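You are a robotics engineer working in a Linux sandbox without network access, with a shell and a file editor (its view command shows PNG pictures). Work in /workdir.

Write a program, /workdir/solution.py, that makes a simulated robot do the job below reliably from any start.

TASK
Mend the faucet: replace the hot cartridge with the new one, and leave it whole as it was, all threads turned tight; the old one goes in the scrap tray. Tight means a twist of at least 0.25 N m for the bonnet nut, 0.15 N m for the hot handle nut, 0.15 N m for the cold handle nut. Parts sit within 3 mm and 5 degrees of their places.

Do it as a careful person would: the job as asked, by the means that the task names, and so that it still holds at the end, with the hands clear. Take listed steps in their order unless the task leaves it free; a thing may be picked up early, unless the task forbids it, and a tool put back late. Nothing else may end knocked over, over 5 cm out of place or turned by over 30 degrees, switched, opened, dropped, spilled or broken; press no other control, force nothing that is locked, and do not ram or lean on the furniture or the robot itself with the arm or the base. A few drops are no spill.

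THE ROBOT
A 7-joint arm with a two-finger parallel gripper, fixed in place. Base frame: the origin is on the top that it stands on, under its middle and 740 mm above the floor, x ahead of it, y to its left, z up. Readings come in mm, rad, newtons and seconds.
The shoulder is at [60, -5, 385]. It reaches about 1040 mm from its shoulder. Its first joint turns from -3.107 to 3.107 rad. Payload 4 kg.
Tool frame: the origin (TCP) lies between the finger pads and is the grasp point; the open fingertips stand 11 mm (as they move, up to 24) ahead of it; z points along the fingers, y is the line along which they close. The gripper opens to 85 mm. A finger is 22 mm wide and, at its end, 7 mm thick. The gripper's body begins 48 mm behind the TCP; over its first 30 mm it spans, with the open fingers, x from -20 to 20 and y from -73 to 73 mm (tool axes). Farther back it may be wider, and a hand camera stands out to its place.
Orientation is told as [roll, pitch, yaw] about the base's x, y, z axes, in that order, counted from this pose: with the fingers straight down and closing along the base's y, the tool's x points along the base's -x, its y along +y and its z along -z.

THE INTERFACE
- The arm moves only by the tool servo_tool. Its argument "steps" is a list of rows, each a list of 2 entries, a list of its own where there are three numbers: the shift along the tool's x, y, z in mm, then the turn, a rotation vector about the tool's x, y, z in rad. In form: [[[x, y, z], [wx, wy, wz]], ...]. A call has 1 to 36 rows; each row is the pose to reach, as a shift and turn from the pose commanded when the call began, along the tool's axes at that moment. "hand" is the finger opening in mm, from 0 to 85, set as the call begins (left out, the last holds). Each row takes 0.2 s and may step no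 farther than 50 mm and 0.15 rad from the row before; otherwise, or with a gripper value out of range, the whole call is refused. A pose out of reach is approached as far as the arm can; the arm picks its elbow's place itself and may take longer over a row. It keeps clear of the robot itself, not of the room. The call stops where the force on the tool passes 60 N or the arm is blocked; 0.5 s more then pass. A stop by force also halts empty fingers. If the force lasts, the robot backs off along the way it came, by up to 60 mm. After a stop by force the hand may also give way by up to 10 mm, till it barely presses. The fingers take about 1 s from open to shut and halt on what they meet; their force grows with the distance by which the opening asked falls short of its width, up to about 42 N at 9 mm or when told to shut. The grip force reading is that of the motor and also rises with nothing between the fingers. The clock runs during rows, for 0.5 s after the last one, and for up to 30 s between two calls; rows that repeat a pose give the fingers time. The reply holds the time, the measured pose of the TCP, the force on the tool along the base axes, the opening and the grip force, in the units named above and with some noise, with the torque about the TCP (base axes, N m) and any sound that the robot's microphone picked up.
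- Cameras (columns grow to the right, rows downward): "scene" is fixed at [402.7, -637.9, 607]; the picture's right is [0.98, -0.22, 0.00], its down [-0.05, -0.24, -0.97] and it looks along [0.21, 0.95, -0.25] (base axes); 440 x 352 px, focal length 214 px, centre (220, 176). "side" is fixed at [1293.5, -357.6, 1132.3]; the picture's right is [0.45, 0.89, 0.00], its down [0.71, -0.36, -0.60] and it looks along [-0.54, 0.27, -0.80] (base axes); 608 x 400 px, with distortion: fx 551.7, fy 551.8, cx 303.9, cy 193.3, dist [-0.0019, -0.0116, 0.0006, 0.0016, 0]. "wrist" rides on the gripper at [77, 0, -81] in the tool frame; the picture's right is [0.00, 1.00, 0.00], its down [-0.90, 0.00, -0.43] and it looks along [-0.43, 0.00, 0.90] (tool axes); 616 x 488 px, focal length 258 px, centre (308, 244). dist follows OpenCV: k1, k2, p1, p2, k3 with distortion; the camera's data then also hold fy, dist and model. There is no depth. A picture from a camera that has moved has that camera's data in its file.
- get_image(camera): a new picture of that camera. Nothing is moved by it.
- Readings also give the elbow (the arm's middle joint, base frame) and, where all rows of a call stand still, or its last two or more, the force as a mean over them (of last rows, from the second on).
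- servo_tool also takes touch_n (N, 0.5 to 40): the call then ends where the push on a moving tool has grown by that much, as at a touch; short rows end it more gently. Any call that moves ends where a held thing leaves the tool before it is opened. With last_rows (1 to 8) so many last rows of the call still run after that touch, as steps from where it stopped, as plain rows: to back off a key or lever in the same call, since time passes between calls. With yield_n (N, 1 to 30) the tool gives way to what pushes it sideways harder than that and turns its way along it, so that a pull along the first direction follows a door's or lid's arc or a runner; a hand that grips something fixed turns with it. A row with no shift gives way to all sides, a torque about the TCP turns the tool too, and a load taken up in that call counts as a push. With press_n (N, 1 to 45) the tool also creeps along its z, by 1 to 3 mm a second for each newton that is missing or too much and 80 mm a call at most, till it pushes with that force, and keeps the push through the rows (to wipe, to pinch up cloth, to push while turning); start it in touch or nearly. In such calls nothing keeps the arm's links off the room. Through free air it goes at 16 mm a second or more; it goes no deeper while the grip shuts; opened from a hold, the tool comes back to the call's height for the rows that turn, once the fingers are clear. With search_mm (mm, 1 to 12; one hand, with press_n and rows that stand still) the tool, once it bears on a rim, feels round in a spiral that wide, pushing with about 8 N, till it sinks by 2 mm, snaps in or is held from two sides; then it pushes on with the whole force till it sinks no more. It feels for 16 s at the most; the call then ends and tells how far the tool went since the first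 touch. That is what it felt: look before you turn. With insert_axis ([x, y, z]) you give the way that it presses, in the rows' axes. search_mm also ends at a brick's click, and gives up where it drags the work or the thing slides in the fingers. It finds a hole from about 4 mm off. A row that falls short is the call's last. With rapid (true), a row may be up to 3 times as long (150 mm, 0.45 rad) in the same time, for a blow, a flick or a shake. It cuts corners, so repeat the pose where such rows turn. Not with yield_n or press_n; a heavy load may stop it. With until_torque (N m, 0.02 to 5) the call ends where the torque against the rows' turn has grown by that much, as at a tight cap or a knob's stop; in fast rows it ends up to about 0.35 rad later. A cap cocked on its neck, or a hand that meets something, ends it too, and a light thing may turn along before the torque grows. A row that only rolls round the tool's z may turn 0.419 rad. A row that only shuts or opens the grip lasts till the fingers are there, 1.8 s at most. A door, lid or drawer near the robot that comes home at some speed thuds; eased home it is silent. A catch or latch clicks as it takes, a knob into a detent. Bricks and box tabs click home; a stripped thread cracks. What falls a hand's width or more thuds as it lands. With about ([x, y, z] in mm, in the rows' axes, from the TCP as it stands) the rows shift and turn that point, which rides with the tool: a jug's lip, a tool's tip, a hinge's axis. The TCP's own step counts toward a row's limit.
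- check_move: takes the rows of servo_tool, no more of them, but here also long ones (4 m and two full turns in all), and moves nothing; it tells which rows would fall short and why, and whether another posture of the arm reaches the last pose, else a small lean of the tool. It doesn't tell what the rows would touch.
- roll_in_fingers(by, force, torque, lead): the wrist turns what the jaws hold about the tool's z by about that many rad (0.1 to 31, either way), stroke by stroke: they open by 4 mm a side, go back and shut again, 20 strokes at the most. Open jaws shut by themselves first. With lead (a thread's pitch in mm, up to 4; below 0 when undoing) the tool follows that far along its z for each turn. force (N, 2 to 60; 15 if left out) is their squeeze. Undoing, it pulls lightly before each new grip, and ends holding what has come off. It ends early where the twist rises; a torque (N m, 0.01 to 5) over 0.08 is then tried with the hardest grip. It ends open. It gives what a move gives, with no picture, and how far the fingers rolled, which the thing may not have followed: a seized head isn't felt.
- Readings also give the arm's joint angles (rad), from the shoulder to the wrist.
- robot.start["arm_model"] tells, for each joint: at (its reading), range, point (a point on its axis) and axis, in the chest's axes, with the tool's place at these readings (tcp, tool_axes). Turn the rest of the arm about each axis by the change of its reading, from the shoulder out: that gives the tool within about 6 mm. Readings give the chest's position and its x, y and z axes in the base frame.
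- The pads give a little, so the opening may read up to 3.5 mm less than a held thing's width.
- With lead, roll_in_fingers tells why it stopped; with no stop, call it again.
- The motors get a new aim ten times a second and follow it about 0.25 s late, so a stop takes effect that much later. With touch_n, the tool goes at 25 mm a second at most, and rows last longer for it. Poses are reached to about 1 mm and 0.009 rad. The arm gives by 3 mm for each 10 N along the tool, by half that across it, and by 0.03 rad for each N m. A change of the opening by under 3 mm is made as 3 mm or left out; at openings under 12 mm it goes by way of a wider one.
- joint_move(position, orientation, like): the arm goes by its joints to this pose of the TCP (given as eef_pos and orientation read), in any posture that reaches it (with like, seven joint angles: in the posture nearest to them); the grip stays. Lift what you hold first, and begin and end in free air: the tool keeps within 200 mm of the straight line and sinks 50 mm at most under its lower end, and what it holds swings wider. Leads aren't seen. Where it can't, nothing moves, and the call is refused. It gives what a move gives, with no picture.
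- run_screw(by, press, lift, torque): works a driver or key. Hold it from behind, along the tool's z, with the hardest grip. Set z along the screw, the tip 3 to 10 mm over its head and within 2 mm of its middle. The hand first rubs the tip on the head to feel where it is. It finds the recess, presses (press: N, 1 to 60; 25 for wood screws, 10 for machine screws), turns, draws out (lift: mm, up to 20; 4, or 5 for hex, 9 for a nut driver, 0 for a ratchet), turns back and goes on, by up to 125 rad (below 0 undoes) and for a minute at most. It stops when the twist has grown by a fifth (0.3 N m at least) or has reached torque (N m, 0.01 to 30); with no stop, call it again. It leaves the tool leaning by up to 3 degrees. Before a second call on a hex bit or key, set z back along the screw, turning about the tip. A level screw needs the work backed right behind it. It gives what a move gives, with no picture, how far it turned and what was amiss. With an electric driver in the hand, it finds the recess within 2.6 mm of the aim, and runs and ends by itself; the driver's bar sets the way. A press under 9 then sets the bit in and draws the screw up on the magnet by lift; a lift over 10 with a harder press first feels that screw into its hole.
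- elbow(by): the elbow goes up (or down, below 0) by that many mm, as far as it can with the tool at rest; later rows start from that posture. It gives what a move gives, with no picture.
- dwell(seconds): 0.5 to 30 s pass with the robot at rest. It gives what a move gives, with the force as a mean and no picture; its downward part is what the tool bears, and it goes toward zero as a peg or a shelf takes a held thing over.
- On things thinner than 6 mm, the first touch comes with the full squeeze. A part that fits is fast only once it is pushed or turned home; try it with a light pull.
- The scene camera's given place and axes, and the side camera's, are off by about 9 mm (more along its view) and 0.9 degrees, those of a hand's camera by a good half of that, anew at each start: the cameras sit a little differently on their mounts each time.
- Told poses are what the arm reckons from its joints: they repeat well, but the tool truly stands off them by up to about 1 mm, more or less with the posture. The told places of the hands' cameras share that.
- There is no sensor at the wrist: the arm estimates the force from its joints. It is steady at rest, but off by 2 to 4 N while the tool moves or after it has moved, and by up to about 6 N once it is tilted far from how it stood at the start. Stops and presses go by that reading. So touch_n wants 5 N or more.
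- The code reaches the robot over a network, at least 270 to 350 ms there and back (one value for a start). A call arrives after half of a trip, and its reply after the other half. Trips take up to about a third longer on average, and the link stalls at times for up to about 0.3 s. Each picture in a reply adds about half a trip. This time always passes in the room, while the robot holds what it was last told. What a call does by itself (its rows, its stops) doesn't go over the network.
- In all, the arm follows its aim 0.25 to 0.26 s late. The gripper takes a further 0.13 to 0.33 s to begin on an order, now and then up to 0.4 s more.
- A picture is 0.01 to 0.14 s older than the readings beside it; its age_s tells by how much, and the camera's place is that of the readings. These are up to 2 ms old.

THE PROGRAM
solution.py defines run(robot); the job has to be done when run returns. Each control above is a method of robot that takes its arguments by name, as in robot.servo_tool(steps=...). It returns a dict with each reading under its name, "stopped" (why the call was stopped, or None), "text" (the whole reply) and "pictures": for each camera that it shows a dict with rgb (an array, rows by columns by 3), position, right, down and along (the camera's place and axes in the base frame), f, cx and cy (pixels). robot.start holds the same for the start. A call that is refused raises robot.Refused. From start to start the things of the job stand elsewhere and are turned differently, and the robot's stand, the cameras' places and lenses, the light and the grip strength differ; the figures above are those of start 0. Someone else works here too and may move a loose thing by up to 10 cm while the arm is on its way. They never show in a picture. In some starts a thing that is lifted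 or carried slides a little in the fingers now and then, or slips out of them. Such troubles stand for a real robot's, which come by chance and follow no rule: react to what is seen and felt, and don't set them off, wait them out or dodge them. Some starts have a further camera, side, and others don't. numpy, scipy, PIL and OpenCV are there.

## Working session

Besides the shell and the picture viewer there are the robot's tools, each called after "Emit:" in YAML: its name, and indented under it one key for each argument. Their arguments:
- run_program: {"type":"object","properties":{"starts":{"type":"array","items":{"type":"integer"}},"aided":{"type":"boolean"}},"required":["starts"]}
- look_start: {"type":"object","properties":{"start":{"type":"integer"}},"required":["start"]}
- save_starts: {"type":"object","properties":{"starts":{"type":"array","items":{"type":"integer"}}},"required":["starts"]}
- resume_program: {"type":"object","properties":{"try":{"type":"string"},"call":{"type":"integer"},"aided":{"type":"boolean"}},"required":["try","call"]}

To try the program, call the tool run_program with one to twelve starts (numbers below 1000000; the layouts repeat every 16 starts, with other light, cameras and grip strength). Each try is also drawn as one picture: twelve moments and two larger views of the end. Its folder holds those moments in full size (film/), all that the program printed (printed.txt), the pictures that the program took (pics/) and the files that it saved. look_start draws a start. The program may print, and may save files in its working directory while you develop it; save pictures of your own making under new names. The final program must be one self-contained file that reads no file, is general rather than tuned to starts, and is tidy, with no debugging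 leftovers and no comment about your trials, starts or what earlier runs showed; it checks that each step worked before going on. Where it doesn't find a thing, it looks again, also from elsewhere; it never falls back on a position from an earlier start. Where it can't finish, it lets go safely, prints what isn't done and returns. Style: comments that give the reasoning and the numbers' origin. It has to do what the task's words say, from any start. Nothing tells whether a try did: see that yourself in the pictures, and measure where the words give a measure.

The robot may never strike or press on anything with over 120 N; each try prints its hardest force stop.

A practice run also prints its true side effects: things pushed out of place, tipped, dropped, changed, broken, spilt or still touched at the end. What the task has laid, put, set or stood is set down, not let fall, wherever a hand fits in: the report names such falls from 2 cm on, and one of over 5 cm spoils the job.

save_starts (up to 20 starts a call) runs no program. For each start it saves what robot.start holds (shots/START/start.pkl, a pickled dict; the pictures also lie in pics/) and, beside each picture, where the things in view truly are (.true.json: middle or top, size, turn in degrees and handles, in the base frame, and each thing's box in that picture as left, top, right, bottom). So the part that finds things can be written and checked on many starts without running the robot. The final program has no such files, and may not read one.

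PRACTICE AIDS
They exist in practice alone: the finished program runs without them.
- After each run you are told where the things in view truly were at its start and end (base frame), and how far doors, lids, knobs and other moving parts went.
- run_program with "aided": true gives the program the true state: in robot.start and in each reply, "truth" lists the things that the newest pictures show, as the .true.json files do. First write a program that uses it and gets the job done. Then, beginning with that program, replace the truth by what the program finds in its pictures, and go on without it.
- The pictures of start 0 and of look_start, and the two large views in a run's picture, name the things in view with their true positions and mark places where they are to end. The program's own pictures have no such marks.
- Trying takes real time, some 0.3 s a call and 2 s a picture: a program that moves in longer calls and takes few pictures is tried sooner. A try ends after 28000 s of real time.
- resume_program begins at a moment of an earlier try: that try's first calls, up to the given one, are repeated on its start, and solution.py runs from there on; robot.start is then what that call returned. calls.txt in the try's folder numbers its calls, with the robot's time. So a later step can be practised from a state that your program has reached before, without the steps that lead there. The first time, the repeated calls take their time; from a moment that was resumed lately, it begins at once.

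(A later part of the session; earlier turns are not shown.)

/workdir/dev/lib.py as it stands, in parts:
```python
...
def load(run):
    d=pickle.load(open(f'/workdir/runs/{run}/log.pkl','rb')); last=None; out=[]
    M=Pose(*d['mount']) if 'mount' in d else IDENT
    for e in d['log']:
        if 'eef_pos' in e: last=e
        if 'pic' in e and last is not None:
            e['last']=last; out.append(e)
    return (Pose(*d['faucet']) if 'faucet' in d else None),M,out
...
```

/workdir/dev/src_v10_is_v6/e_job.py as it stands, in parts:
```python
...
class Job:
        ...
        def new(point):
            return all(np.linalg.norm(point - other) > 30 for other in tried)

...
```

```bash
cd /workdir && cmp solution.py dev/final_v6.py && echo same && wc -l solution.py && ls runs | tail -15 && cat runs/082_start7001/printed.txt && ls runs/082_start7001
```

```text
same
2286 solution.py
079_start243
080_start243
081_start243
082_start7001
082_start7002
082_start7003
082_start7004
082_start7005
082_start7006
082_start7007
082_start7008
082_start7009
082_start7010
082_start7011
082_start7012
While fitting the bonnet nut: it slipped out of the fingers.
While fitting the trim bell: it slipped out of the fingers.
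Stopped: the trim bell was not found. Not done: fitting the trim bell, fitting the cross handle, fitting the handle nut, checking the cold handle nut.
calls.txt
film
film.png
pics
printed.txt
solution.py
```

View /workdir/runs/082_start7001/film.png

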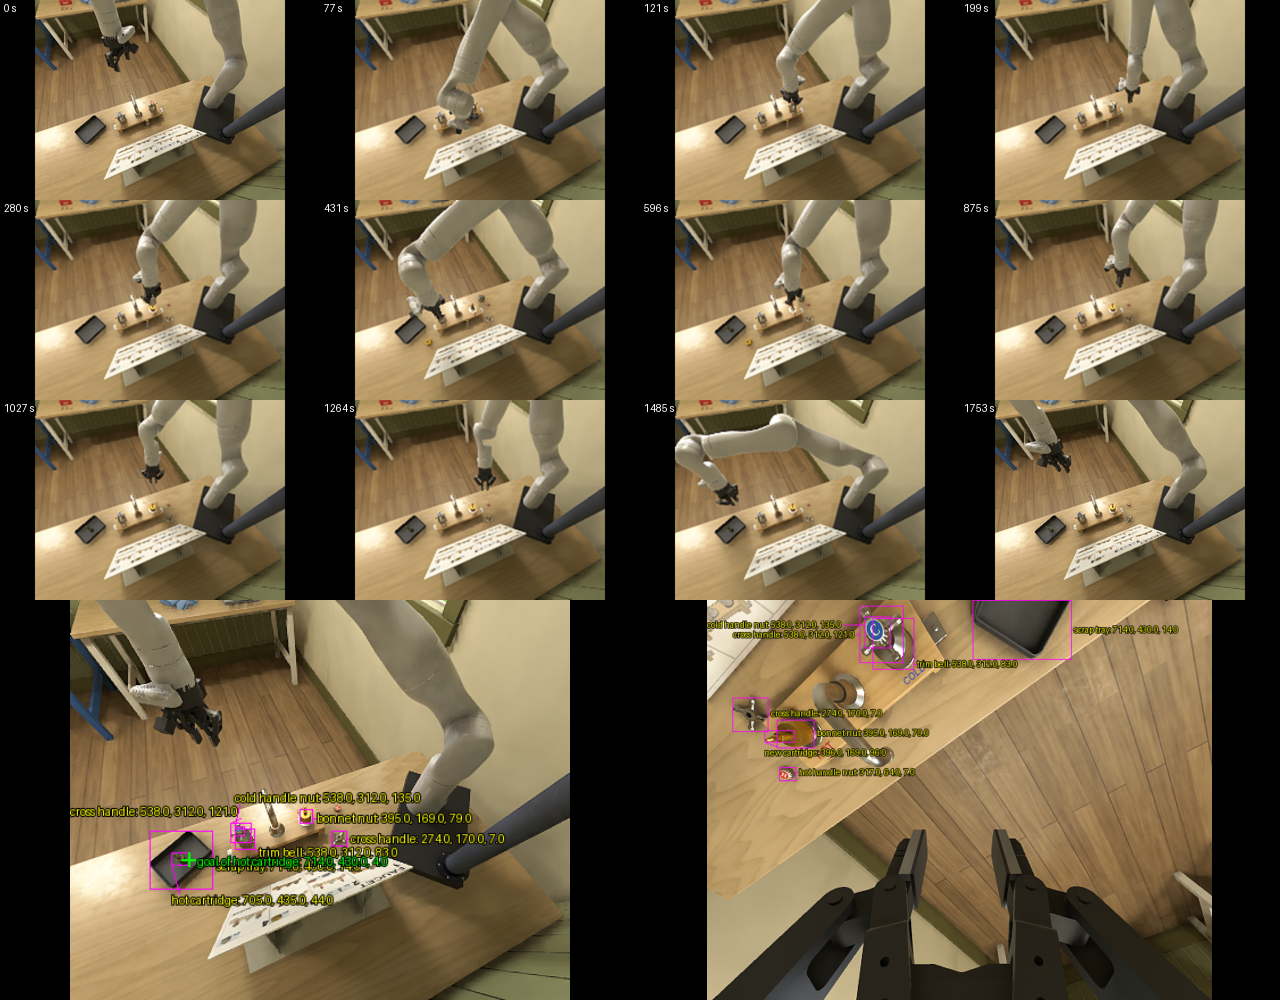

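```bash
cd /workdir && awk '{print}' runs/082_start7001/calls.txt | cut -c1-220 | awk 'NR>=1' | grep -n "" | sed -n 1,5p; wc -l runs/082_start7001/calls.txt; ls runs/082_start7001/pics | wc -l; cut -c1-200 runs/082_start7001/calls.txt | sed -n 200,330p
```

```text
1:1 0.2 s get_image
2:2 6.2 s servo_tool
3:3 6.6 s get_image
4:4 9.5 s servo_tool
5:5 9.9 s get_image
800 runs/082_start7001/calls.txt
256
200 435.1 s servo_tool
201 437.0 s servo_tool
202 438.3 s servo_tool
203 439.5 s servo_tool
204 443.0 s servo_tool
205 444.7 s servo_tool
206 445.9 s servo_tool
207 447.2 s servo_tool
208 448.5 s servo_tool
209 449.8 s servo_tool
210 451.1 s servo_tool
211 452.3 s servo_tool
212 454.0 s servo_tool
213 456.4 s servo_tool
214 458.4 s servo_tool
215 460.5 s servo_tool
216 462.6 s servo_tool
217 464.7 s servo_tool
218 466.8 s servo_tool
219 468.9 s servo_tool
220 470.2 s servo_tool
221 470.6 s get_image
222 472.9 s servo_tool
223 474.2 s servo_tool
224 479.4 s servo_tool
225 481.1 s servo_tool
226 483.1 s servo_tool
227 484.4 s servo_tool
228 484.8 s get_image
229 489.0 s servo_tool
230 491.1 s servo_tool
231 493.4 s servo_tool
232 495.5 s servo_tool
233 497.6 s servo_tool
234 499.6 s servo_tool
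235 501.3 s servo_tool
236 501.7 s get_image
237 503.4 s servo_tool
238 508.1 s servo_tool
239 509.6 s servo_tool
240 509.9 s get_image
241 512.8 s servo_tool
242 514.9 s servo_tool
243 516.8 s servo_tool
244 519.2 s servo_tool
245 521.3 s servo_tool
246 523.4 s servo_tool
247 525.5 s servo_tool
248 527.3 s servo_tool
249 528.6 s servo_tool
250 533.3 s servo_tool
251 534.8 s servo_tool
252 536.9 s servo_tool
253 538.5 s servo_tool
254 538.9 s get_image
255 541.1 s servo_tool
256 543.1 s servo_tool
257 545.2 s servo_tool
258 546.5 s servo_tool
259 546.9 s get_image
260 548.6 s servo_tool
261 549.9 s servo_tool
262 551.1 s servo_tool
263 554.9 s servo_tool
264 556.7 s servo_tool
265 557.1 s get_image
266 559.8 s servo_tool
267 561.7 s servo_tool
268 564.0 s servo_tool
269 566.0 s servo_tool
270 568.1 s servo_tool
271 569.4 s servo_tool
272 569.8 s get_image
273 571.4 s servo_tool
274 572.7 s servo_tool
275 575.1 s servo_tool
276 576.4 s servo_tool
277 577.7 s servo_tool
278 579.0 s servo_tool
279 580.2 s servo_tool
280 581.5 s servo_tool
281 582.8 s servo_tool
282 584.1 s servo_tool
283 585.4 s servo_tool
284 587.2 s servo_tool
285 589.1 s servo_tool
286 591.2 s servo_tool
287 592.5 s servo_tool
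288 593.8 s servo_tool
289 595.1 s servo_tool
290 596.4 s servo_tool
291 598.0 s servo_tool
292 600.6 s servo_tool
293 602.1 s servo_tool
294 604.3 s servo_tool
295 606.5 s servo_tool
296 608.6 s servo_tool
297 610.7 s servo_tool
298 612.8 s servo_tool
299 614.9 s servo_tool
300 616.9 s servo_tool
301 617.3 s get_image
302 619.0 s servo_tool
303 621.3 s servo_tool
304 623.2 s servo_tool
305 623.5 s get_image
306 626.3 s servo_tool
307 629.3 s dwell
308 630.8 s servo_tool
309 632.9 s servo_tool
310 635.1 s servo_tool
311 637.2 s servo_tool
312 639.3 s servo_tool
313 639.7 s get_image
314 642.0 s servo_tool
315 644.0 s servo_tool
316 646.1 s servo_tool
317 646.5 s get_image
318 648.8 s servo_tool
319 650.8 s servo_tool
320 652.9 s servo_tool
321 653.3 s get_image
322 661.1 s servo_tool
323 663.0 s servo_tool
324 663.5 s get_image
325 666.0 s servo_tool
326 668.1 s servo_tool
327 670.2 s servo_tool
328 670.5 s get_image
329 672.8 s servo_tool
330 674.9 s servo_tool
```

```bash
cd /workdir && ls runs/082_start7001/pics | grep png | tr '\n' ' '; ls src; wc -l src/*.py
```

```text
000_scene.png 000_side.png 000_wrist.png 001_wrist.png 004_wrist.png 006_wrist.png 009_wrist.png 011_wrist.png 014_wrist.png 016_wrist.png 019_wrist.png 021_wrist.png 024_wrist.png 026_wrist.png 029_wrist.png 034_wrist.png 041_wrist.png 047_wrist.png 112_wrist.png 139_wrist.png 166_wrist.png 229_wrist.png 258_wrist.png 266_wrist.png 274_wrist.png 279_wrist.png 294_wrist.png 299_wrist.png 305_wrist.png 313_wrist.png 343_wrist.png 347_wrist.png 356_wrist.png 360_wrist.png 364_wrist.png 368_wrist.png 372_wrist.png 376_wrist.png 381_wrist.png 385_wrist.png 395_wrist.png 440_wrist.png 445_wrist.png 449_wrist.png 459_wrist.png 464_wrist.png 468_wrist.png 474_wrist.png 479_wrist.png 485_wrist.png 488_wrist.png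 492_wrist.png 497_wrist.png 505_wrist.png 510_wrist.png 515_wrist.png 518_wrist.png 522_wrist.png 526_wrist.png 534_wrist.png 538_wrist.png 542_wrist.png 550_wrist.png 555_wrist.png 560_wrist.png 563_wrist.png 567_wrist.png 571_wrist.png 576_wrist.png 582_wrist.png 586_wrist.png 589_wrist.png 593_wrist.png 597_wrist.png 601_wrist.png 605_wrist.png 609_wrist.png 615_wrist.png 620_wrist.png 625_wrist.png 629_wrist.png 633_wrist.png 638_wrist.png 644_wrist.png 648_wrist.png 652_wrist.png 657_wrist.png 662_wrist.png 667_wrist.png 673_wrist.png 679_wrist.png 684_wrist.png 689_wrist.png 693_wrist.png 697_wrist.png 703_wrist.png 707_wrist.png 711_wrist.png 718_wrist.png 723_wrist.png 727_wrist.png 734_wrist.png 739_wrist.png 743_wrist.png 750_wrist.png 754_wrist.png 759_wrist.png 763_wrist.png 768_wrist.png 773_wrist.png 778_wrist.png 782_wrist.png 786_wrist.png 789_wrist.png 793_wrist.png 798_wrist.png 804_wrist.png 809_wrist.png 815_wrist.png 823_wrist.png 828_wrist.png 833_wrist.png 839_wrist.png 844_wrist.png 848_wrist.png 851_wrist.png 855_wrist.png 860_wrist.png a_geometry.py
b_arm.py
c_world.py
d_vision.py
e_job.py
   125 src/a_geometry.py
   286 src/b_arm.py
   325 src/c_world.py
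   468 src/d_vision.py
  1082 src/e_job.py
  2286 total
```

```bash
cd /workdir && sed -n 330,450p runs/082_start7001/calls.txt | tr '\n' ';'; python3 - <<'E'
import json,glob
from PIL import Image, ImageDraw
fs=sorted(glob.glob('runs/082_start7001/pics/*_wrist.png'))
fs=[f for f in fs if 395<=int(f.split('/')[-1][:3])<=492]
W=Image.new('RGB',(4*462,3*366))
for i,f in enumerate(fs[:12]):
    im=Image.open(f).resize((462,366)); d=ImageDraw.Draw(im)
    j=json.load(open(f[:-4]+'.json'))
    d.text((4,4),f.split('/')[-1]+' '+str([round(v) for v in j['position']]),fill=(255,255,0))
    W.paste(im,(462*(i%4),366*(i//4)))
W.save('/tmp/m.png')
E
```

```text
330 674.9 s servo_tool;331 677.0 s servo_tool;332 677.4 s get_image;333 681.8 s servo_tool;334 683.9 s servo_tool;335 685.9 s servo_tool;336 688.0 s servo_tool;337 688.4 s get_image;338 690.1 s servo_tool;339 692.4 s servo_tool;340 694.6 s servo_tool;341 695.0 s get_image;342 697.7 s servo_tool;343 699.6 s servo_tool;344 702.0 s servo_tool;345 704.0 s servo_tool;346 706.1 s servo_tool;347 708.2 s servo_tool;348 710.3 s servo_tool;349 712.2 s servo_tool;350 712.6 s get_image;351 714.2 s servo_tool;352 719.5 s servo_tool;353 722.1 s servo_tool;354 725.0 s servo_tool;355 726.3 s servo_tool;356 730.2 s servo_tool;357 731.5 s servo_tool;358 732.8 s servo_tool;359 734.0 s servo_tool;360 736.2 s servo_tool;361 740.1 s servo_tool;362 741.6 s servo_tool;363 745.4 s servo_tool;364 746.7 s servo_tool;365 748.9 s servo_tool;366 752.7 s servo_tool;367 754.2 s servo_tool;368 758.0 s servo_tool;369 759.3 s servo_tool;370 761.5 s servo_tool;371 765.6 s servo_tool;372 767.0 s servo_tool;373 770.9 s servo_tool;374 772.2 s servo_tool;375 773.5 s servo_tool;376 775.6 s servo_tool;377 779.5 s servo_tool;378 781.0 s servo_tool;379 784.8 s servo_tool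;380 786.1 s servo_tool;381 787.6 s servo_tool;382 790.8 s servo_tool;383 792.1 s servo_tool;384 794.5 s servo_tool;385 795.8 s servo_tool;386 812.5 s roll_in_fingers;387 814.0 s servo_tool;388 815.3 s servo_tool;389 816.6 s servo_tool;390 830.7 s roll_in_fingers;391 832.4 s servo_tool;392 832.8 s get_image;393 834.9 s servo_tool;394 837.0 s servo_tool;395 839.1 s servo_tool;396 840.3 s servo_tool;397 840.7 s get_image;398 842.4 s servo_tool;399 845.7 s servo_tool;400 848.1 s servo_tool;401 848.5 s get_image;402 851.2 s servo_tool;403 853.1 s servo_tool;404 855.5 s servo_tool;405 858.3 s dwell;406 860.0 s servo_tool;407 862.1 s servo_tool;408 864.3 s servo_tool;409 866.4 s servo_tool;410 867.8 s servo_tool;411 868.2 s get_image;412 870.5 s servo_tool;413 872.6 s servo_tool;414 874.6 s servo_tool;415 875.0 s get_image;416 877.3 s servo_tool;417 879.4 s servo_tool;418 881.5 s servo_tool;419 881.8 s get_image;420 900.0 s servo_tool;421 902.1 s servo_tool;422 904.1 s servo_tool;423 906.2 s servo_tool;424 907.9 s servo_tool;425 908.3 s get_image;426 910.5 s servo_tool;427 912.6 s servo_tool;428 914.7 s servo_tool;429 916.4 s servo_tool;430 916.8 s get_image;431 919.0 s servo_tool;432 921.1 s servo_tool;433 923.2 s servo_tool;434 924.9 s servo_tool;435 925.3 s get_image;436 935.7 s servo_tool;437 937.4 s servo_tool;438 937.8 s get_image;439 940.1 s servo_tool;440 942.1 s servo_tool;441 944.2 s servo_tool;442 944.6 s get_image;443 946.8 s servo_tool;444 949.0 s servo_tool;445 951.1 s servo_tool;446 952.7 s servo_tool;447 953.1 s get_image;448 960.5 s servo_tool;449 962.6 s servo_tool;450 964.6 s servo_tool;
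```

View /tmp/m.png

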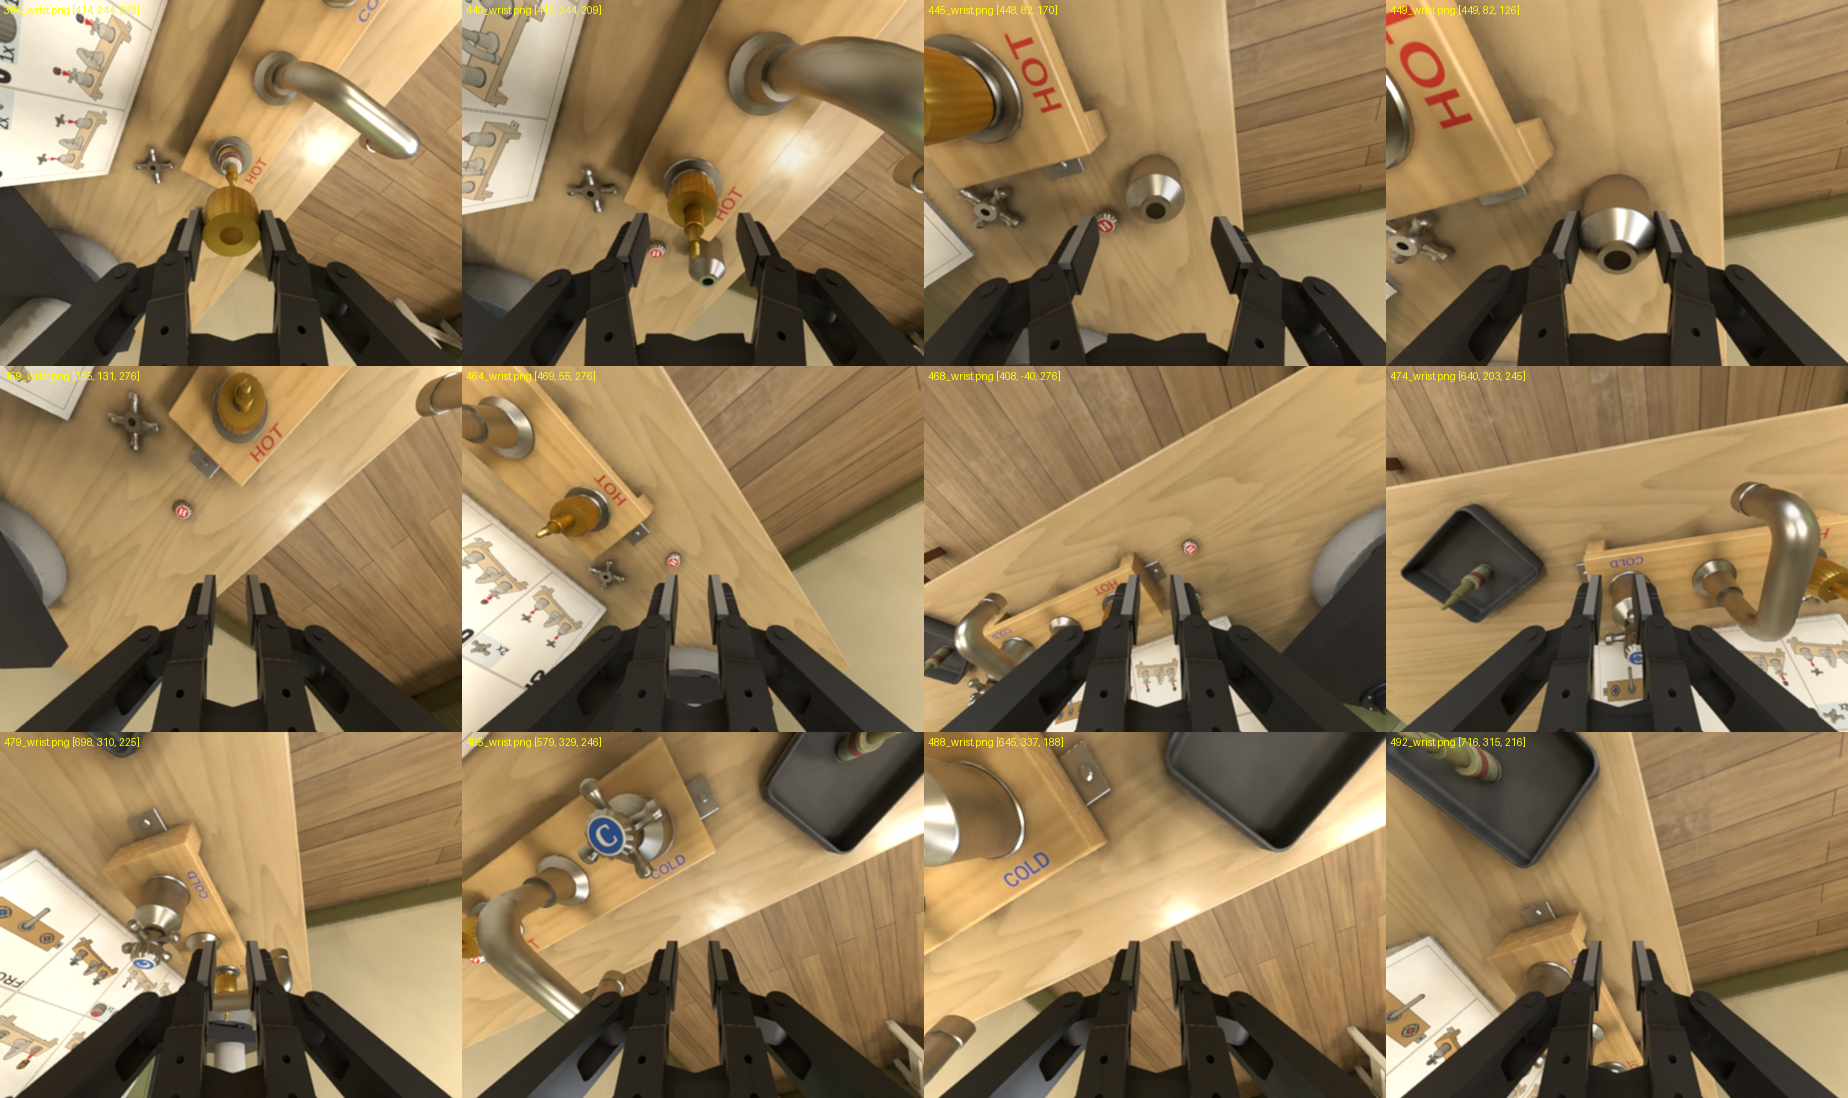

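```bash
cd /workdir && sed -n 1,560p src/e_job.py
```

```text
# ---------------------------------------------------------------------------------------- planning

# What the hand keeps from other things: where there is room, where there is enough, and at the least.
ROOMY, ENOUGH, TIGHT = 15.0, 5.0, 2.0
# Above this height of the TCP the hand clears everything on the table, the leaflet (265) included.
HIGH = 340.0
LEANS = (0, 0.15, -0.15, 0.3, -0.3, 0.45, -0.45, -0.6, 0.65, 0.9)
RAKING_LEANS = (0, 0.2, -0.2, 0.4, -0.4, 0.6, -0.6, 0.8, -0.7, 1.0, 1.15)
# Near the table the camera limits the lean to about -0.6 and the wrist to about 1.1. So a part is turned
# by a quarter at a time: taken at one of these leans and set down a quarter turn on.
TURNING = [(lean, 0, 0, True) for lean in (-0.55, -0.45, 1.02)]

# A way to take a part: the tool's pose, the grip, the room left to the hand, the attitude in which to set
# the part down, and whether that brings it nearer to being held upright and squarely.
Plan = namedtuple("Plan", "pose grip room rest direct")


def facing(point, roll, pitch=0.0):
    """Tool axes over a point; with roll 0 the camera is on the side away from the base."""
    return tool_axes(bearing(point) + roll - np.pi, pitch)


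def hand_at(point, roll=0.0, pitch=0.0):
    return pulled_into_reach(Pose(np.array(point, float), facing(point, roll, pitch)))


def hand_over(point, height):
    """A pose that shows the point between the fingertips and the picture's top."""
    def off_centre(pose):
        x, _, z = pose.into(point) - CAMERA
        return abs(np.arctan2(-x, z) - 0.25)

    poses = [hand_at(vec(*point[:2], height), 0, pitch) for pitch in np.arange(-0.3, 0.71, 0.1)]
    return min(poses, key=lambda pose: (not in_reach(pose), off_centre(pose)))


class Bench:
    """Where the things are, and what room they leave."""

    def __init__(self, faucet):
        self.faucet = faucet
        self.tray = self.leaflet = self.table_edge = None
        # Where the parts belong, and where those are that are neither held nor lost.
        self.seats = {part: faucet.raised(part.seat) for part in COVERS + (OLD, NEW)}
        self.places = {part: self.seats[part] for part in COVERS + (OLD,)}
        # Where not to park a part, as (point, radius): it could not be taken directly there, or was in the way.
        self.bad_spots = []

    def on_valve(self, place):
        return np.linalg.norm((place.p - self.faucet.p)[:2]) < 15 and place.p[2] > 50 and place.tilt < 1

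    def under_deck(self, points):
        """Whether the deck's board lies over any of the points."""
        board = deck_board(self.faucet)
        return ((board.distance(points * [1, 1, 0] + board.top * UP) < 1) & (points[:, 2] < board.pose.p[2])).any()

    def in_tray(self, part):
        """All of it is within the walls."""
        x, y, z = abs(self.tray.into(self.places[part].out(part.points))).max(axis=0)
        return x < TRAY_HALF[0] and y < TRAY_HALF[1] and z < part.height + TRAY_RIM

    def solids(self, without=None):
        """All that stands on the table, but for one part."""
        return (ROBOT_STAND + faucet_solids(self.faucet)
                + (leaflet_solids(self.leaflet) if self.leaflet else [])
                + (tray_solids(self.tray) if self.tray else [])
                + [solid for part, place in self.places.items() if part is not without for solid in part.solids(place)])

    def tops(self):
        """What a fallen part can lie on."""
        return [TABLE, tray_floor(self.tray), deck_board(self.faucet)]

    # -- recognising

    def suspects(self, views, part):
        """Points where the pictures show something unknown, the most striking first."""
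        xs, ys = np.arange(-420, 720, 3.0), np.arange(self.table_edge + 12, 420, 3.0)
        grid = self.faucet.out(np.stack([*np.meshgrid(xs, ys), np.zeros((len(ys), len(xs)))], axis=-1))
        solids = self.solids(without=part) + [tray_floor(self.tray)]
        found = [spot for top in self.tops() for spot in odd_spots(views, grid, top, min(part.size, 22), solids)]
        return [point for _, point in sorted(found, key=lambda spot: -spot[0]) if np.linalg.norm(point) < 1000]

    def identify(self, views, part, guesses):
        """The best fit that starts from one of these places. On the valve it may rise, elsewhere slide."""
        def free(place):
            yaw = [0.15 * UP] if part.spoke or not on_end(place) else []
            return freedoms([5 * UP] if self.on_valve(place) else 3 * np.eye(3)[:2], yaw)

        fits = [refine(views, part, guess, free(guess), self.solids(without=part)) for guess in guesses]
        return max(fits, key=lambda fit: fit.score, default=NO_FIT)

    def refit(self, views, part):
        """The best fit within 20 mm of the part's noted place."""
        place, shifts = self.places[part], level_grid(np.zeros(3), 20, 2.0).reshape(-1, 3)
        best = shifts[sum(Sketch(view, part, place).score(freedoms(shifts), 1) for view in views).argmax()]
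        return self.identify(views, part, [place, place.shifted(best)])

    def neighbours(self, part):
        """The loose parts within a hand's half width of this one, nearest first."""
        middle = self.places[part].out(part.middle)
        gaps = {other: np.linalg.norm(place.out(other.middle) - middle) - other.radius - part.radius
                for other, place in self.places.items() if other is not part and not self.on_valve(place)}
        return sorted((other for other in gaps if gaps[other] < 55), key=gaps.get)

    def loosen(self, views, part, fit):
        """A part that leans on something fits clearly better once it is free to tilt and rise."""
        turns = 0.2 * fit.place.R.T[:2 + bool(part.spoke)]
        loose = refine(views, part, fit.place, freedoms(4 * np.eye(3), turns), self.solids(without=part))
        sunk = fit.place.out(part.points)[:, 2].min() - loose.place.out(part.points)[:, 2].min()
        return loose if loose.score > 1.15 * fit.score and sunk < 3 else fit

    def fit_at(self, views, part, point):
        """The best fit of the part at rest on whatever lies under the point."""
        table, tray, deck = self.tops()
        on_deck = point[2] > deck.top and towering(deck).distance(point) < part.overhang
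        tops = [deck if on_deck else tray if towering(tray).distance(point) < 0 else table]
        # A cartridge can also lie across the mouth of the empty valve.
        mouth = post(self.faucet, 0, 0, 12, 55, BORE_TOP - 4)
        tops += [mouth] if part not in COVERS and mouth.distance(point) < 35 else []
        return max((self.fit_on(views, part, point, top) for top in tops), key=lambda fit: fit.score)

    def fit_on(self, views, part, point, top):
        """The best fit of the part on a top near the point: flat on it, or else propped against something."""
        def best(guesses):
            # A corner of the deck or the stand can match an outline too; such a fit reaches deep into it.
            fits = (self.identify(views, part, [guess]) for guess in guesses)
            return max((fit for fit in fits if clearance(hard, [fit.place], part.points) > -6),
                       key=lambda fit: fit.score, default=NO_FIT)

        spot, solids = vec(*point[:2], top.top), self.solids(without=part)
        board, hard = deck_board(self.faucet), deck_solids(self.faucet) + ROBOT_STAND
        views = views_of(views, point, solids)
        guesses = scan(views, part, part.attitudes, spot, top, solids)
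        if top is TABLE and board.distance(point) < 60:
            # It may lie partly under the deck; what that hides must not count against it.
            screened = [replace(view, screens=(board,)) for view in views]
            guesses += scan(screened, part, part.attitudes, spot, top, solids)
        fit = best(guesses + [part.turned_over(guess) for guess in guesses[:part.cup]])
        if fit.agreement > CLEAR_MATCH:
            return fit
        leaning = best(scan(views, part, propped(part, spot, solids), spot, top, solids))
        better = leaning.score > 1.15 * max(fit.score, 0)
        return leaning if better and abs(clearance(solids, [leaning.place], part.points)) < 8 else fit

    def mistaken(self, views, part, place):
        """Whether it is the other cartridge, which has the same shape, that is at this place."""
        other = self.places.get({OLD: NEW, NEW: OLD}.get(part))
        nearby = other and not self.on_valve(other) and np.linalg.norm(other.p - place.p) < 180
        return bool(nearby) and looks_new(views, place, faucet_solids(self.faucet)) != (part is NEW)

    def fit_on_valve(self, views, part):
        """It may have dropped back over the stem, unless what it would hide there shows better than it does."""
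        seat = self.seats[part]
        views = views_of(views, seat.out(part.height * UP), [])
        standing = [attitude for attitude in part.attitudes if attitude[2, 2] > 0.9] if views else []
        fit = self.identify(views, part, [Pose(seat.p + rise * UP, R) for rise in (2, 12) for R in standing[::2]])
        # No part can sink below its seat; what matches there is the valve's own body.
        if fit.place is None or fit.place.p[2] < seat.p[2] - 3:
            return NO_FIT
        if part not in COVERS:
            fit = self.loosen(views, part, fit)
        hidden = [(other, place) for other, place in self.places.items()
                  if other is not part and part.contains(fit.place.into(place.out(other.middle)))]
        return fit if all(self.identify(views, other, [place]).score < fit.score for other, place in hidden) else NO_FIT

    # -- ways for the hand

    def keeps_off_wall(self, pose):
        """The arm's links reach up to 95 mm from the line between its joints; a lean swings the elbow aside."""
        elbows = [elbow_of(pose, share * min(np.pi - pose.tilt, 0.5)) for share in (-0.6, 0, 0.6)]
        return wall_gap(self.faucet, np.linspace(elbows, wrist_of(pose), 4)) > 110

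    def route(self, start, goal, points, roll):
        """Rows up, across and down for the points that ride on the tool, as low as the things on the way allow."""
        solids = self.solids() + [TABLE]
        for height in np.arange(min(start.p[2], goal.p[2]), HIGH + 120, 20):
            a, b = (pulled_into_reach(pose.raised(max(height - pose.p[2], 0))) for pose in (start, goal))
            across = [a] + sweep(a, b, 22, roll)
            if clearance(solids, across, points) >= 10 and all(map(self.keeps_off_wall, across[1:])):
                return straight(start, a, 20) + across + straight(b, goal, 20)
        raise Mishap("there is no free way for the hand")

    def vantage(self, point, R, distance):
        """A pose with the axes R that shows the point just beyond the fingertips, this near if there is room."""
        solids = self.solids() + [TABLE]
        for farther in np.arange(0, 250, 30):
            pose = pulled_into_reach(Pose(point - R @ (CAMERA + (distance + farther) * vec(-0.3, 0, 0.95)), R))
            if all(clearance(solids, [pose], hand_points(opening)) > 25 for opening in (85, 0)):
                return pose if in_reach(pose) and self.keeps_off_wall(pose.raised(40)) else None
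        return None

    def vantages(self, points, distance):
        """Poses that show the points from three sides, far apart unless the faucet hides them from some."""
        point, options = points.mean(axis=0), []
        for roll, pitch in product(0.7 * np.arange(-3, 4), (0, 0.3, -0.35)):
            pose = self.vantage(point, facing(point, roll, pitch), distance)
            if pose:
                shown = unhidden(points, pose.out(CAMERA), faucet_solids(self.faucet)).mean()
                farther = abs(np.linalg.norm(pose.out(CAMERA) - point) - distance)
                options.append((farther / 600 + abs(pitch) / 8 + 0.25 * (round(roll / 0.7) % 2) - shown, roll, pose))
        chosen = {}
        for _, roll, pose in sorted(options, key=lambda option: option[0]):
            chosen.setdefault(roll, pose)
        return [chosen[roll] for roll in sorted(islice(chosen, 3))]

    def room_for(self, pose, grip):
        """What the open hand keeps from other things on its way to the pose."""
        hover, solids = pose.backed(grip.way_in), self.solids(without=grip.part)
        if not (in_reach(pose) and self.keeps_off_wall(pose.raised(100)) and self.keeps_off_wall(hover)):
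            return -np.inf
        # Something thin, such as the tray's wall, would fit between the part and an open finger.
        if clearance(solids, [pose], hand_points(round(grip.width))) < 0:
            return -np.inf
        way = [pose, pose.backed(grip.way_in / 2), hover, hover.raised(30), hover.raised(70)]
        return min(clearance(solids, way, hand_points(grip.opening)), ROOMY)

    # -- grips

    def plan(self, part, place, lean, aside=0.0, higher=0.0, turning=False, spare=12):
        """The best yaw for a grip of this kind, or None. The fingers close level and square to the part's axis."""
        tilt = place.tilt
        quarters = int(tilt > 2) if turning else round(tilt / (TURN / 4))
        if part.spoke:
            # Level pads hold it between its spokes. Leaning ones would ride over those, so they take their ends.
            first, count = place.yaw + (tilt < STANDING and not lean) * TURN / 8, 4
        else:
            # A cover that lies is short enough to be moved by its two faces too.
            sides = 4 if part in COVERS and abs(place.axis[2]) < 0.1 and not turning else 2
            first, count = (place.yaw, 24) if on_end(place) else (np.arctan2(*place.axis[1::-1]), sides)
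        plans = []
        for yaw in first + np.arange(count) * TURN / count:
            R = tool_axes(yaw, lean)
            sideways = unit((R[:, 0] * (0.5 - lean) if on_end(place) else place.axis) * [1, 1, 0])
            # The handle cannot lie on its side; set on edge a little past upright, it tips onto its underside.
            turn = rot(swing(place.axis, (UP, unit(sideways + 0.25 * UP * bool(part.spoke)), -UP)[quarters]))
            pose, grip = grip_on(part, place, R, aside, higher, turn[2])
            grip = grip._replace(spare=spare)
            hand, body = pose.out(hand_points(round(grip.width))), place.out(part.points)
            # The spokes of a propped handle may stand too steeply for level pads.
            fits = not part.spoke or on_end(place) or abs(R[:, 1] @ place.R[:, :2]).max() > 0.9
            if fits and all((hand @ up).min() > (body @ up).min() for up in (UP, turn[2])):
                direct = turning or (tilt < STANDING and not (lean or aside or higher))
                plans.append(Plan(pose, grip, self.room_for(pose, grip), turn @ place.R, direct))
        return max(plans, key=lambda plan: self.merit(plan, part in (HANDLE, BELL) and tilt < STANDING), default=None)

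    def merit(self, plan, keeps_yaw):
        """Enough room comes first. A part that goes back turned as it was needs room for this grip on its seat too."""
        pose, grip, room = plan[:3]
< truncated lines 251-306 >
...(ring(0.4 * part.radius, 12, part.waist * (1 + 0.8 * place.axis[2]))) * (not part.spoke)
        else:
            for side, behind in product((1, -1), part.radius * vec(0.9, 0.5, 0)):
                way = side * unit(np.cross(place.axis, UP))
                yield waist - behind * way + 0.8 * part.radius * UP, False, (2 * behind + 14) * way, (behind + 7) * way
            holds += [] if part in COVERS else [height * UP for height in (3, 45, 62, 75)]
        for hold, way, gain in product(holds, ways, (10, 25, 50, 100, 180)):
            yield place.out(hold), True, gain * way, gain * way

    def reaches(self, part, place, point, pinch):
        """Tool poses that have the fingertips on a point, or the pads round it, the plainest first: (pose, opening)."""
        solids, body = self.solids(without=part), place.out(part.points)
        # Pads that meet a spoke or a cartridge up to about 45 degrees askew swing the light part square.
        length = (point - place.out(part.middle)) / 25 if part.spoke else place.axis * (part not in COVERS)
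        corner = vec(*point[:2], max(point[2] - 12, body[:, 2].min() + 3)) if pinch else point
        rolls = sorted(np.arange(-9, 10) * TURN / 24, key=abs)
        for aside, lean, roll in product((0, 8, -8) if pinch else (0,), RAKING_LEANS, rolls):
            R = facing(point, roll, lean)
            tips = corner + aside * unit(R[:, 0] * [1, 1, 0]) + PAD_HALF * np.sign(lean) * R[:, 0]
            pose = Pose(tips - tip_lead(0) * R[:, 2], R)
            x, y, z = pose.into(np.vstack([point, body])).T
            opening = round(2 * abs(y[(abs(x) < PAD_HALF + 4) & (z < tip_lead(0) + 4)]).max() + 8) if pinch else 0
            catches = abs(x[0]) < PAD_HALF - 2 and z[0] < tip_lead(0) - 2 and abs(R[:, 1] @ length) < 0.75
            if ((catches or not pinch) and opening <= 85 and in_reach(pose)
                    and all(clearance(solids, [pose], hand_points(gap)) > TIGHT for gap in {opening, opening // 2})):
                yield pose, opening

    def ways_to_rake(self, part, place):
        """For a part that cannot be gripped: the strokes that free it most, each with a pose for its start."""
        solids, waist, reaches = self.solids(without=part), place.out([part.waist * UP]), {}
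        options = list(self.strokes(part, place))
        _, pinches, _, gains = map(np.array, zip(*options))
        # Even a pinch that gains no room is worth a try, as it turns the part to suit the hand.
        worth = self.openness(part, waist + gains) - self.openness(part, waist) + 6 * pinches
        worth -= 0.05 * np.linalg.norm(gains, axis=1)
        touching = min(clearance(solids, [place], part.points), 0) - 1
        for index in np.argsort(-worth, kind="stable")[:np.sum(worth > 2)]:
            point, pinch, stroke, gain = options[index]
            if clearance(solids, straight(place, place.shifted(gain), 5), part.points) < touching:
                continue
            if tuple(point) not in reaches:
                reaches[tuple(point)] = list(self.reaches(part, place, point, pinch))
            for pose, opening in reaches[tuple(point)]:
                hover, end = pose.backed(40), pose.shifted(stroke)
                rows = [hover, pose.backed(20), *straight(pose, end, 20), end.backed(20), end.backed(40)]
                if (all(map(in_reach, rows)) and self.keeps_off_wall(hover.raised(60))
                        and clearance(solids, rows + [hover.raised(50)], hand_points(opening)) > TIGHT):
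                    yield pose, stroke, gain, opening
                    break

    # -- places to put things

    def stances(self, grip, place):
        """Tool poses with the held part at the place, at any yaw that will do, best first: (pose, room)."""
        # The handle and the bell go back turned as they were, unless the wrist cannot turn that far.
        as_it_was = grip.part in (HANDLE, BELL) and self.on_valve(place)
        count, weight = 4 if as_it_was and grip.part.spoke else 24, 6 if as_it_was else 1
        options = []
        for spin in wrap(np.arange(count) * TURN / count):
            pose = leaned_into_reach(place.spun(spin, place.out(grip.part.middle)) @ grip.held.inverse())
            room = self.room_for(pose, grip)
            options.append((weight * abs(spin) + lean_and_roll(pose)[1] ** 2 - room, pose, room))
        return [option[1:] for option in sorted(options, key=lambda option: option[0])]

    def free_spots(self, part, near):
        """Places on the table, best first: near the point, with room all round, and where nothing gets lost."""
        grid = np.array(list(product(np.arange(-400, 601, 15), np.arange(self.table_edge + 52, 320, 15), [0.0])))
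        spots = self.faucet.out(grid)
        solids = self.solids(without=part) + [tray_floor(self.tray), STAND_ZONE]
        # The hand needs room over the new cartridge while all the rest stands about.
        solids += [post(self.places[NEW], 0, 0, 50, 0, 80)] if part is not NEW and NEW in self.places else []
        room = np.min([solid.distance(spots + height * UP) for solid in solids for height in (5, 50)], axis=0)
        reach = stretch(spots)
        cost = np.linalg.norm((spots - near)[:, :2], axis=1) + 3 * np.maximum(70 - room, 0)
        # What falls or tips over may roll a hand's length: off the table or, if it is low enough, under the deck.
        cost += 3 * np.maximum(130 - (grid[:, 1] - self.table_edge), 0)
        if part is not BELL:
            cost += 2 * np.maximum(130 - block(self.faucet, (0, VALVE_SPACING), (-50, 50), (0, 1)).distance(spots), 0)
        for point, radius in self.bad_spots:
            cost += 600 * (np.linalg.norm((spots - point)[:, :2], axis=1) < radius)
        usable = (room > 45) & (reach > REACH[0] + 15) & (reach < REACH[1] - 40)
        return spots[usable][np.argsort(cost[usable])]

    def table_stances(self, grip, rest, near):
        """For each free spot, the tool poses that rest the held part there."""
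        for spot in self.free_spots(grip.part, near):
            yield [pose for pose, room in self.stances(grip, grip.part.resting(rest, spot)) if room >= 10]

    def parkings(self, grip, rest, near):
        """Tool poses that rest the held part on the table; first those from where it can be taken directly."""
        leads_on, second_best, third_best = {}, [], []

        def handy(place):
            if grip.part.spoke and not on_end(place):
                place = upright(place.p * [1, 1, 0])
            for kind in [(0,)] if place.tilt < STANDING else TURNING:
                plan = self.plan(grip.part, place, *kind)
                if plan and plan.room >= 8:
                    # Whether there is room to set the part down again after a turn only depends on the lean.
                    if kind not in leads_on:
                        leads_on[kind] = kind not in TURNING or any(self.table_stances(plan.grip, plan.rest, near))
                    if leads_on[kind]:
                        return True
            return False

        for poses in self.table_stances(grip, rest, near):
            # Unless it ends upright, the way that it points decides whether it can be turned further.
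            for pose in poses[:1] if rest[2, 2] > 0.9 else poses:
                place = pose @ grip.held
                # On its side it may roll a little once it is let go.
                rolled = [] if on_end(place) else [place.shifted(way * np.cross(place.axis, UP)) for way in (20, -20)]
                if not handy(place):
                    third_best.append(pose)
                elif not all(map(handy, rolled)):
                    second_best.append(pose)
                else:
                    yield pose
        yield from second_best + third_best

    def tray_stances(self, grip, rest):
        """Tool poses that rest the held part in the tray, from its middle outward."""
        spots = np.array(list(product((0, -20, 20, -40, 40), (0, -13, 13, -26, 26), [TRAY_FLOOR])))
        for spot in spots[np.argsort(np.linalg.norm(spots, axis=1))]:
            pose, room = self.stances(grip, grip.part.resting(rest, self.tray.out(spot)))[0]
            if room >= 8 and clearance(self.solids(without=grip.part), [pose], grip.body) >= 8:
                yield pose

    def way_out(self, start, grip):
        """Rows that lift the held part by 60 mm, first sideways where something overhangs it."""
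        start = start.raised(0 if self.under_deck(start.out(grip.body)) else 3)
        solids, hand, options = self.solids(), hand_points(round(grip.width)), []
        for shift in np.vstack([np.zeros(3)] + [ring(distance, 12) for distance in (10, 25, 45)]):
            aside = start.shifted(shift)
            rows = straight(start, aside, 5) + straight(aside, pulled_into_reach(aside.raised(60)), 10)
            room = min(clearance(solids, rows, hand), clearance(solids, rows, grip.body) + 4, 8)
            above = min(clearance(solids, rows[-6:] + [rows[-1].raised(50)], grip.body), 8)
            options.append((room + above - 0.03 * np.linalg.norm(shift) - np.linalg.norm(shortfall(aside)), rows))
        return [start] + max(options, key=lambda option: option[0])[1]


# --------------------------------------------------------------------------------------------- job

# Both threads take four turns. A stroke of the wrist goes from this roll to its opposite.
THREAD_TURNS, STROKE_ROLL = 4, 2.2
# The score that earns a close look, and the score that counts there, for each mm of a part's size. That is
# half of what a part has in shadow.
HINT, EVIDENCE = 30.0, 5.0
# A held part may slide down unnoticed, by up to about the length of the pads; this much is kept free under it.
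SLIDE = 35.0


class Job:
    """The robot at its work."""

    def __init__(self, robot):
        self.arm = Arm(robot)
        self.mount_error = ORIGIN
        # The part that is being dealt with, the grip on it, and the attitude in which to set it down.
        self.bench = self.part = self.grip = self.rest = None
        # Pairs of parts of which the first has been moved out of the second one's way.
        self.moved = set()
        # The fits of the present search that were too faint to be sure of, and the poses tried since the last grip.
        self.doubtful, self.missed = [], []

    # -- moving and looking

    def route(self, goal):
        """Rows to the goal that keep the hand, and what it holds, off all things."""
        points = hand_points(round(self.arm.opening))
        if self.grip:
            points = np.vstack([points, self.grip.body, self.grip.body - (SLIDE - 10) * self.arm.aim.R[2]])
        return self.bench.route(self.arm.aim, goal, points, self.arm.roll)

    def travel(self, goal):
        """Goes to the goal through free air, with the arm in its plain posture."""
        for _ in range(2):
            if self.arm.contorted:
                self.arm.unfold(self.bench.faucet.out([VALVE_SPACING / 2, 0, 0]))
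            self.arm.glide(self.route(goal))
            # Only with the fingers down does the work need the whole of the wrist's roll.
            if not self.arm.contorted or goal.axis[2] > -0.95:
                break

    def manages(self, pose, grip=None):
        """Whether the arm could go to the pose and back out. With the fingers down, its model is enough to tell."""
        if pose.axis[2] < -0.98:
            return True
        with suppress(Mishap):
            above, below = pulled_into_reach(pose.raised(SLIDE + 5)), pose.raised(-4)
            out = pulled_into_reach(pose.backed(grip.way_in if grip else 30))
            return self.arm.can_follow(self.route(above) + straight(above, below, 15) + straight(below, out, 15))
        return False

    def look(self):
        return View(self.arm.picture(), self.arm.pose, self.arm.opening, self.mount_error)

    def look_from(self, pose):
        """Until the faucet is found there is no plan of the table; the poses then are high over everything."""
        if self.bench:
            self.travel(pose)
        else:
            self.arm.glide(sweep(self.arm.aim, pose, 35, self.arm.roll))
        return self.look()

    def look_round(self, points, distance):
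        """Pictures of the points from three sides, as far as there is room for the hand."""
        poses = self.bench.vantages(points, distance)
        return [self.look_from(pose) for pose in (poses[::-1] if self.arm.roll > 0 else poses)]

    def find_faucet(self):
        """Looks from the start, then from ahead of the base, in a widening round."""
        def lookouts():
            yield self.look()
            for angle, roll in ((0, 0), (0, -1.3), (0, 1.3), (-0.5, 0), (0.5, 0), (1, 0), (-1, 0)):
                yield self.look_from(hand_at(vec(60 + 400 * np.cos(angle), 400 * np.sin(angle), HIGH + 20), roll, 0.3))

        for view in lookouts():
            for guess in spot_faucet(view):
                overviews = self.measure_faucet(guess)
                if overviews:
                    return overviews
        raise Failure("the faucet was not found")

    def measure_faucet(self, guess):
        """Calibrates on the index discs, from high up along the deck and then from all round the hot one."""
        sightings = []

        def sight(pose):
            view = self.look_from(pose)
            for disc, colour in ((HOT_DISC, view.red), (COLD_DISC, view.blue)):
                for centre in find_discs(view, colour, guess.out(disc), 40)[:1]:
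                    sightings.append((view, disc, view.project(centre)))
            return view

        overviews = [sight(hand_over(guess.out([x, 0, 0]), HIGH)) for x in (340, 120, -80)]
        if len(sightings) < 3:
            return None
        self.mount_error, guess, _ = calibrate(sightings, guess)
        close_ups = [sight(hand_at(guess.out([0, 0, height]), roll)) for roll, height in
                     ((-1, 290), (-1.4, 240), (-2.1, 180), (-1.05, 180), (0, 180), (1.05, 180), (2.1, 180), (1.4, 240))]
        self.mount_error, faucet, miss = calibrate(sightings, guess)
        if miss > 1.5 or len(sightings) < 8:
            return None
        overviews, close_ups = ([replace(view, mount_error=self.mount_error) for view in views]
                                for views in (overviews, close_ups))
        self.bench, self.arm.faucet = Bench(faucet), faucet
        # The handle turns freely on the stem, so the way that its spokes point has to be noted.
        guesses = [self.bench.seats[HANDLE].spun(yaw, faucet.p) for yaw in np.arange(-0.6, 0.7, 0.4)]
        fit = max((refine(close_ups[1:], HANDLE, guess, freedoms([UP], [0.2 * UP]), NUT.solids(self.bench.seats[NUT]))
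                   for guess in guesses), key=lambda fit: fit.score)
        self.bench.seats[HANDLE] = self.bench.places[HANDLE] = upright(guesses[0].p, fit.place.yaw)
        return overviews

    def survey(self):
        """Finds the faucet, and then the rest, first in the pictures that were taken from high up."""
```

```bash
cd /workdir && for s in $(seq 7002 7012); do echo "== $s $(cmp -s runs/082_start$s/solution.py solution.py && echo same-file)"; cat runs/082_start$s/printed.txt; done; grep -nE "open\(|truth|pickle|np\.load|imread|imwrite|start [0-9]" solution.py | head; python3 -m py_compile solution.py && echo compiles
```

```text
== 7002 same-file
The faucet is mended.
== 7003 same-file
The faucet is mended.
== 7004 same-file
The faucet is mended.
== 7005 same-file
While fitting the cross handle: it has slid in the fingers.
The faucet is mended.
== 7006 same-file
While fitting the cross handle: it has slid in the fingers.
The faucet is mended.
== 7007 same-file
The faucet is mended.
== 7008 same-file
The faucet is mended.
== 7009 same-file
The faucet is mended.
== 7010 same-file
The faucet is mended.
== 7011 same-file
While taking off the handle nut: it slipped out of the fingers.
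While fitting the trim bell: it slipped out of the fingers.
The faucet is mended.
== 7012 same-file
The faucet is mended.
compiles
```

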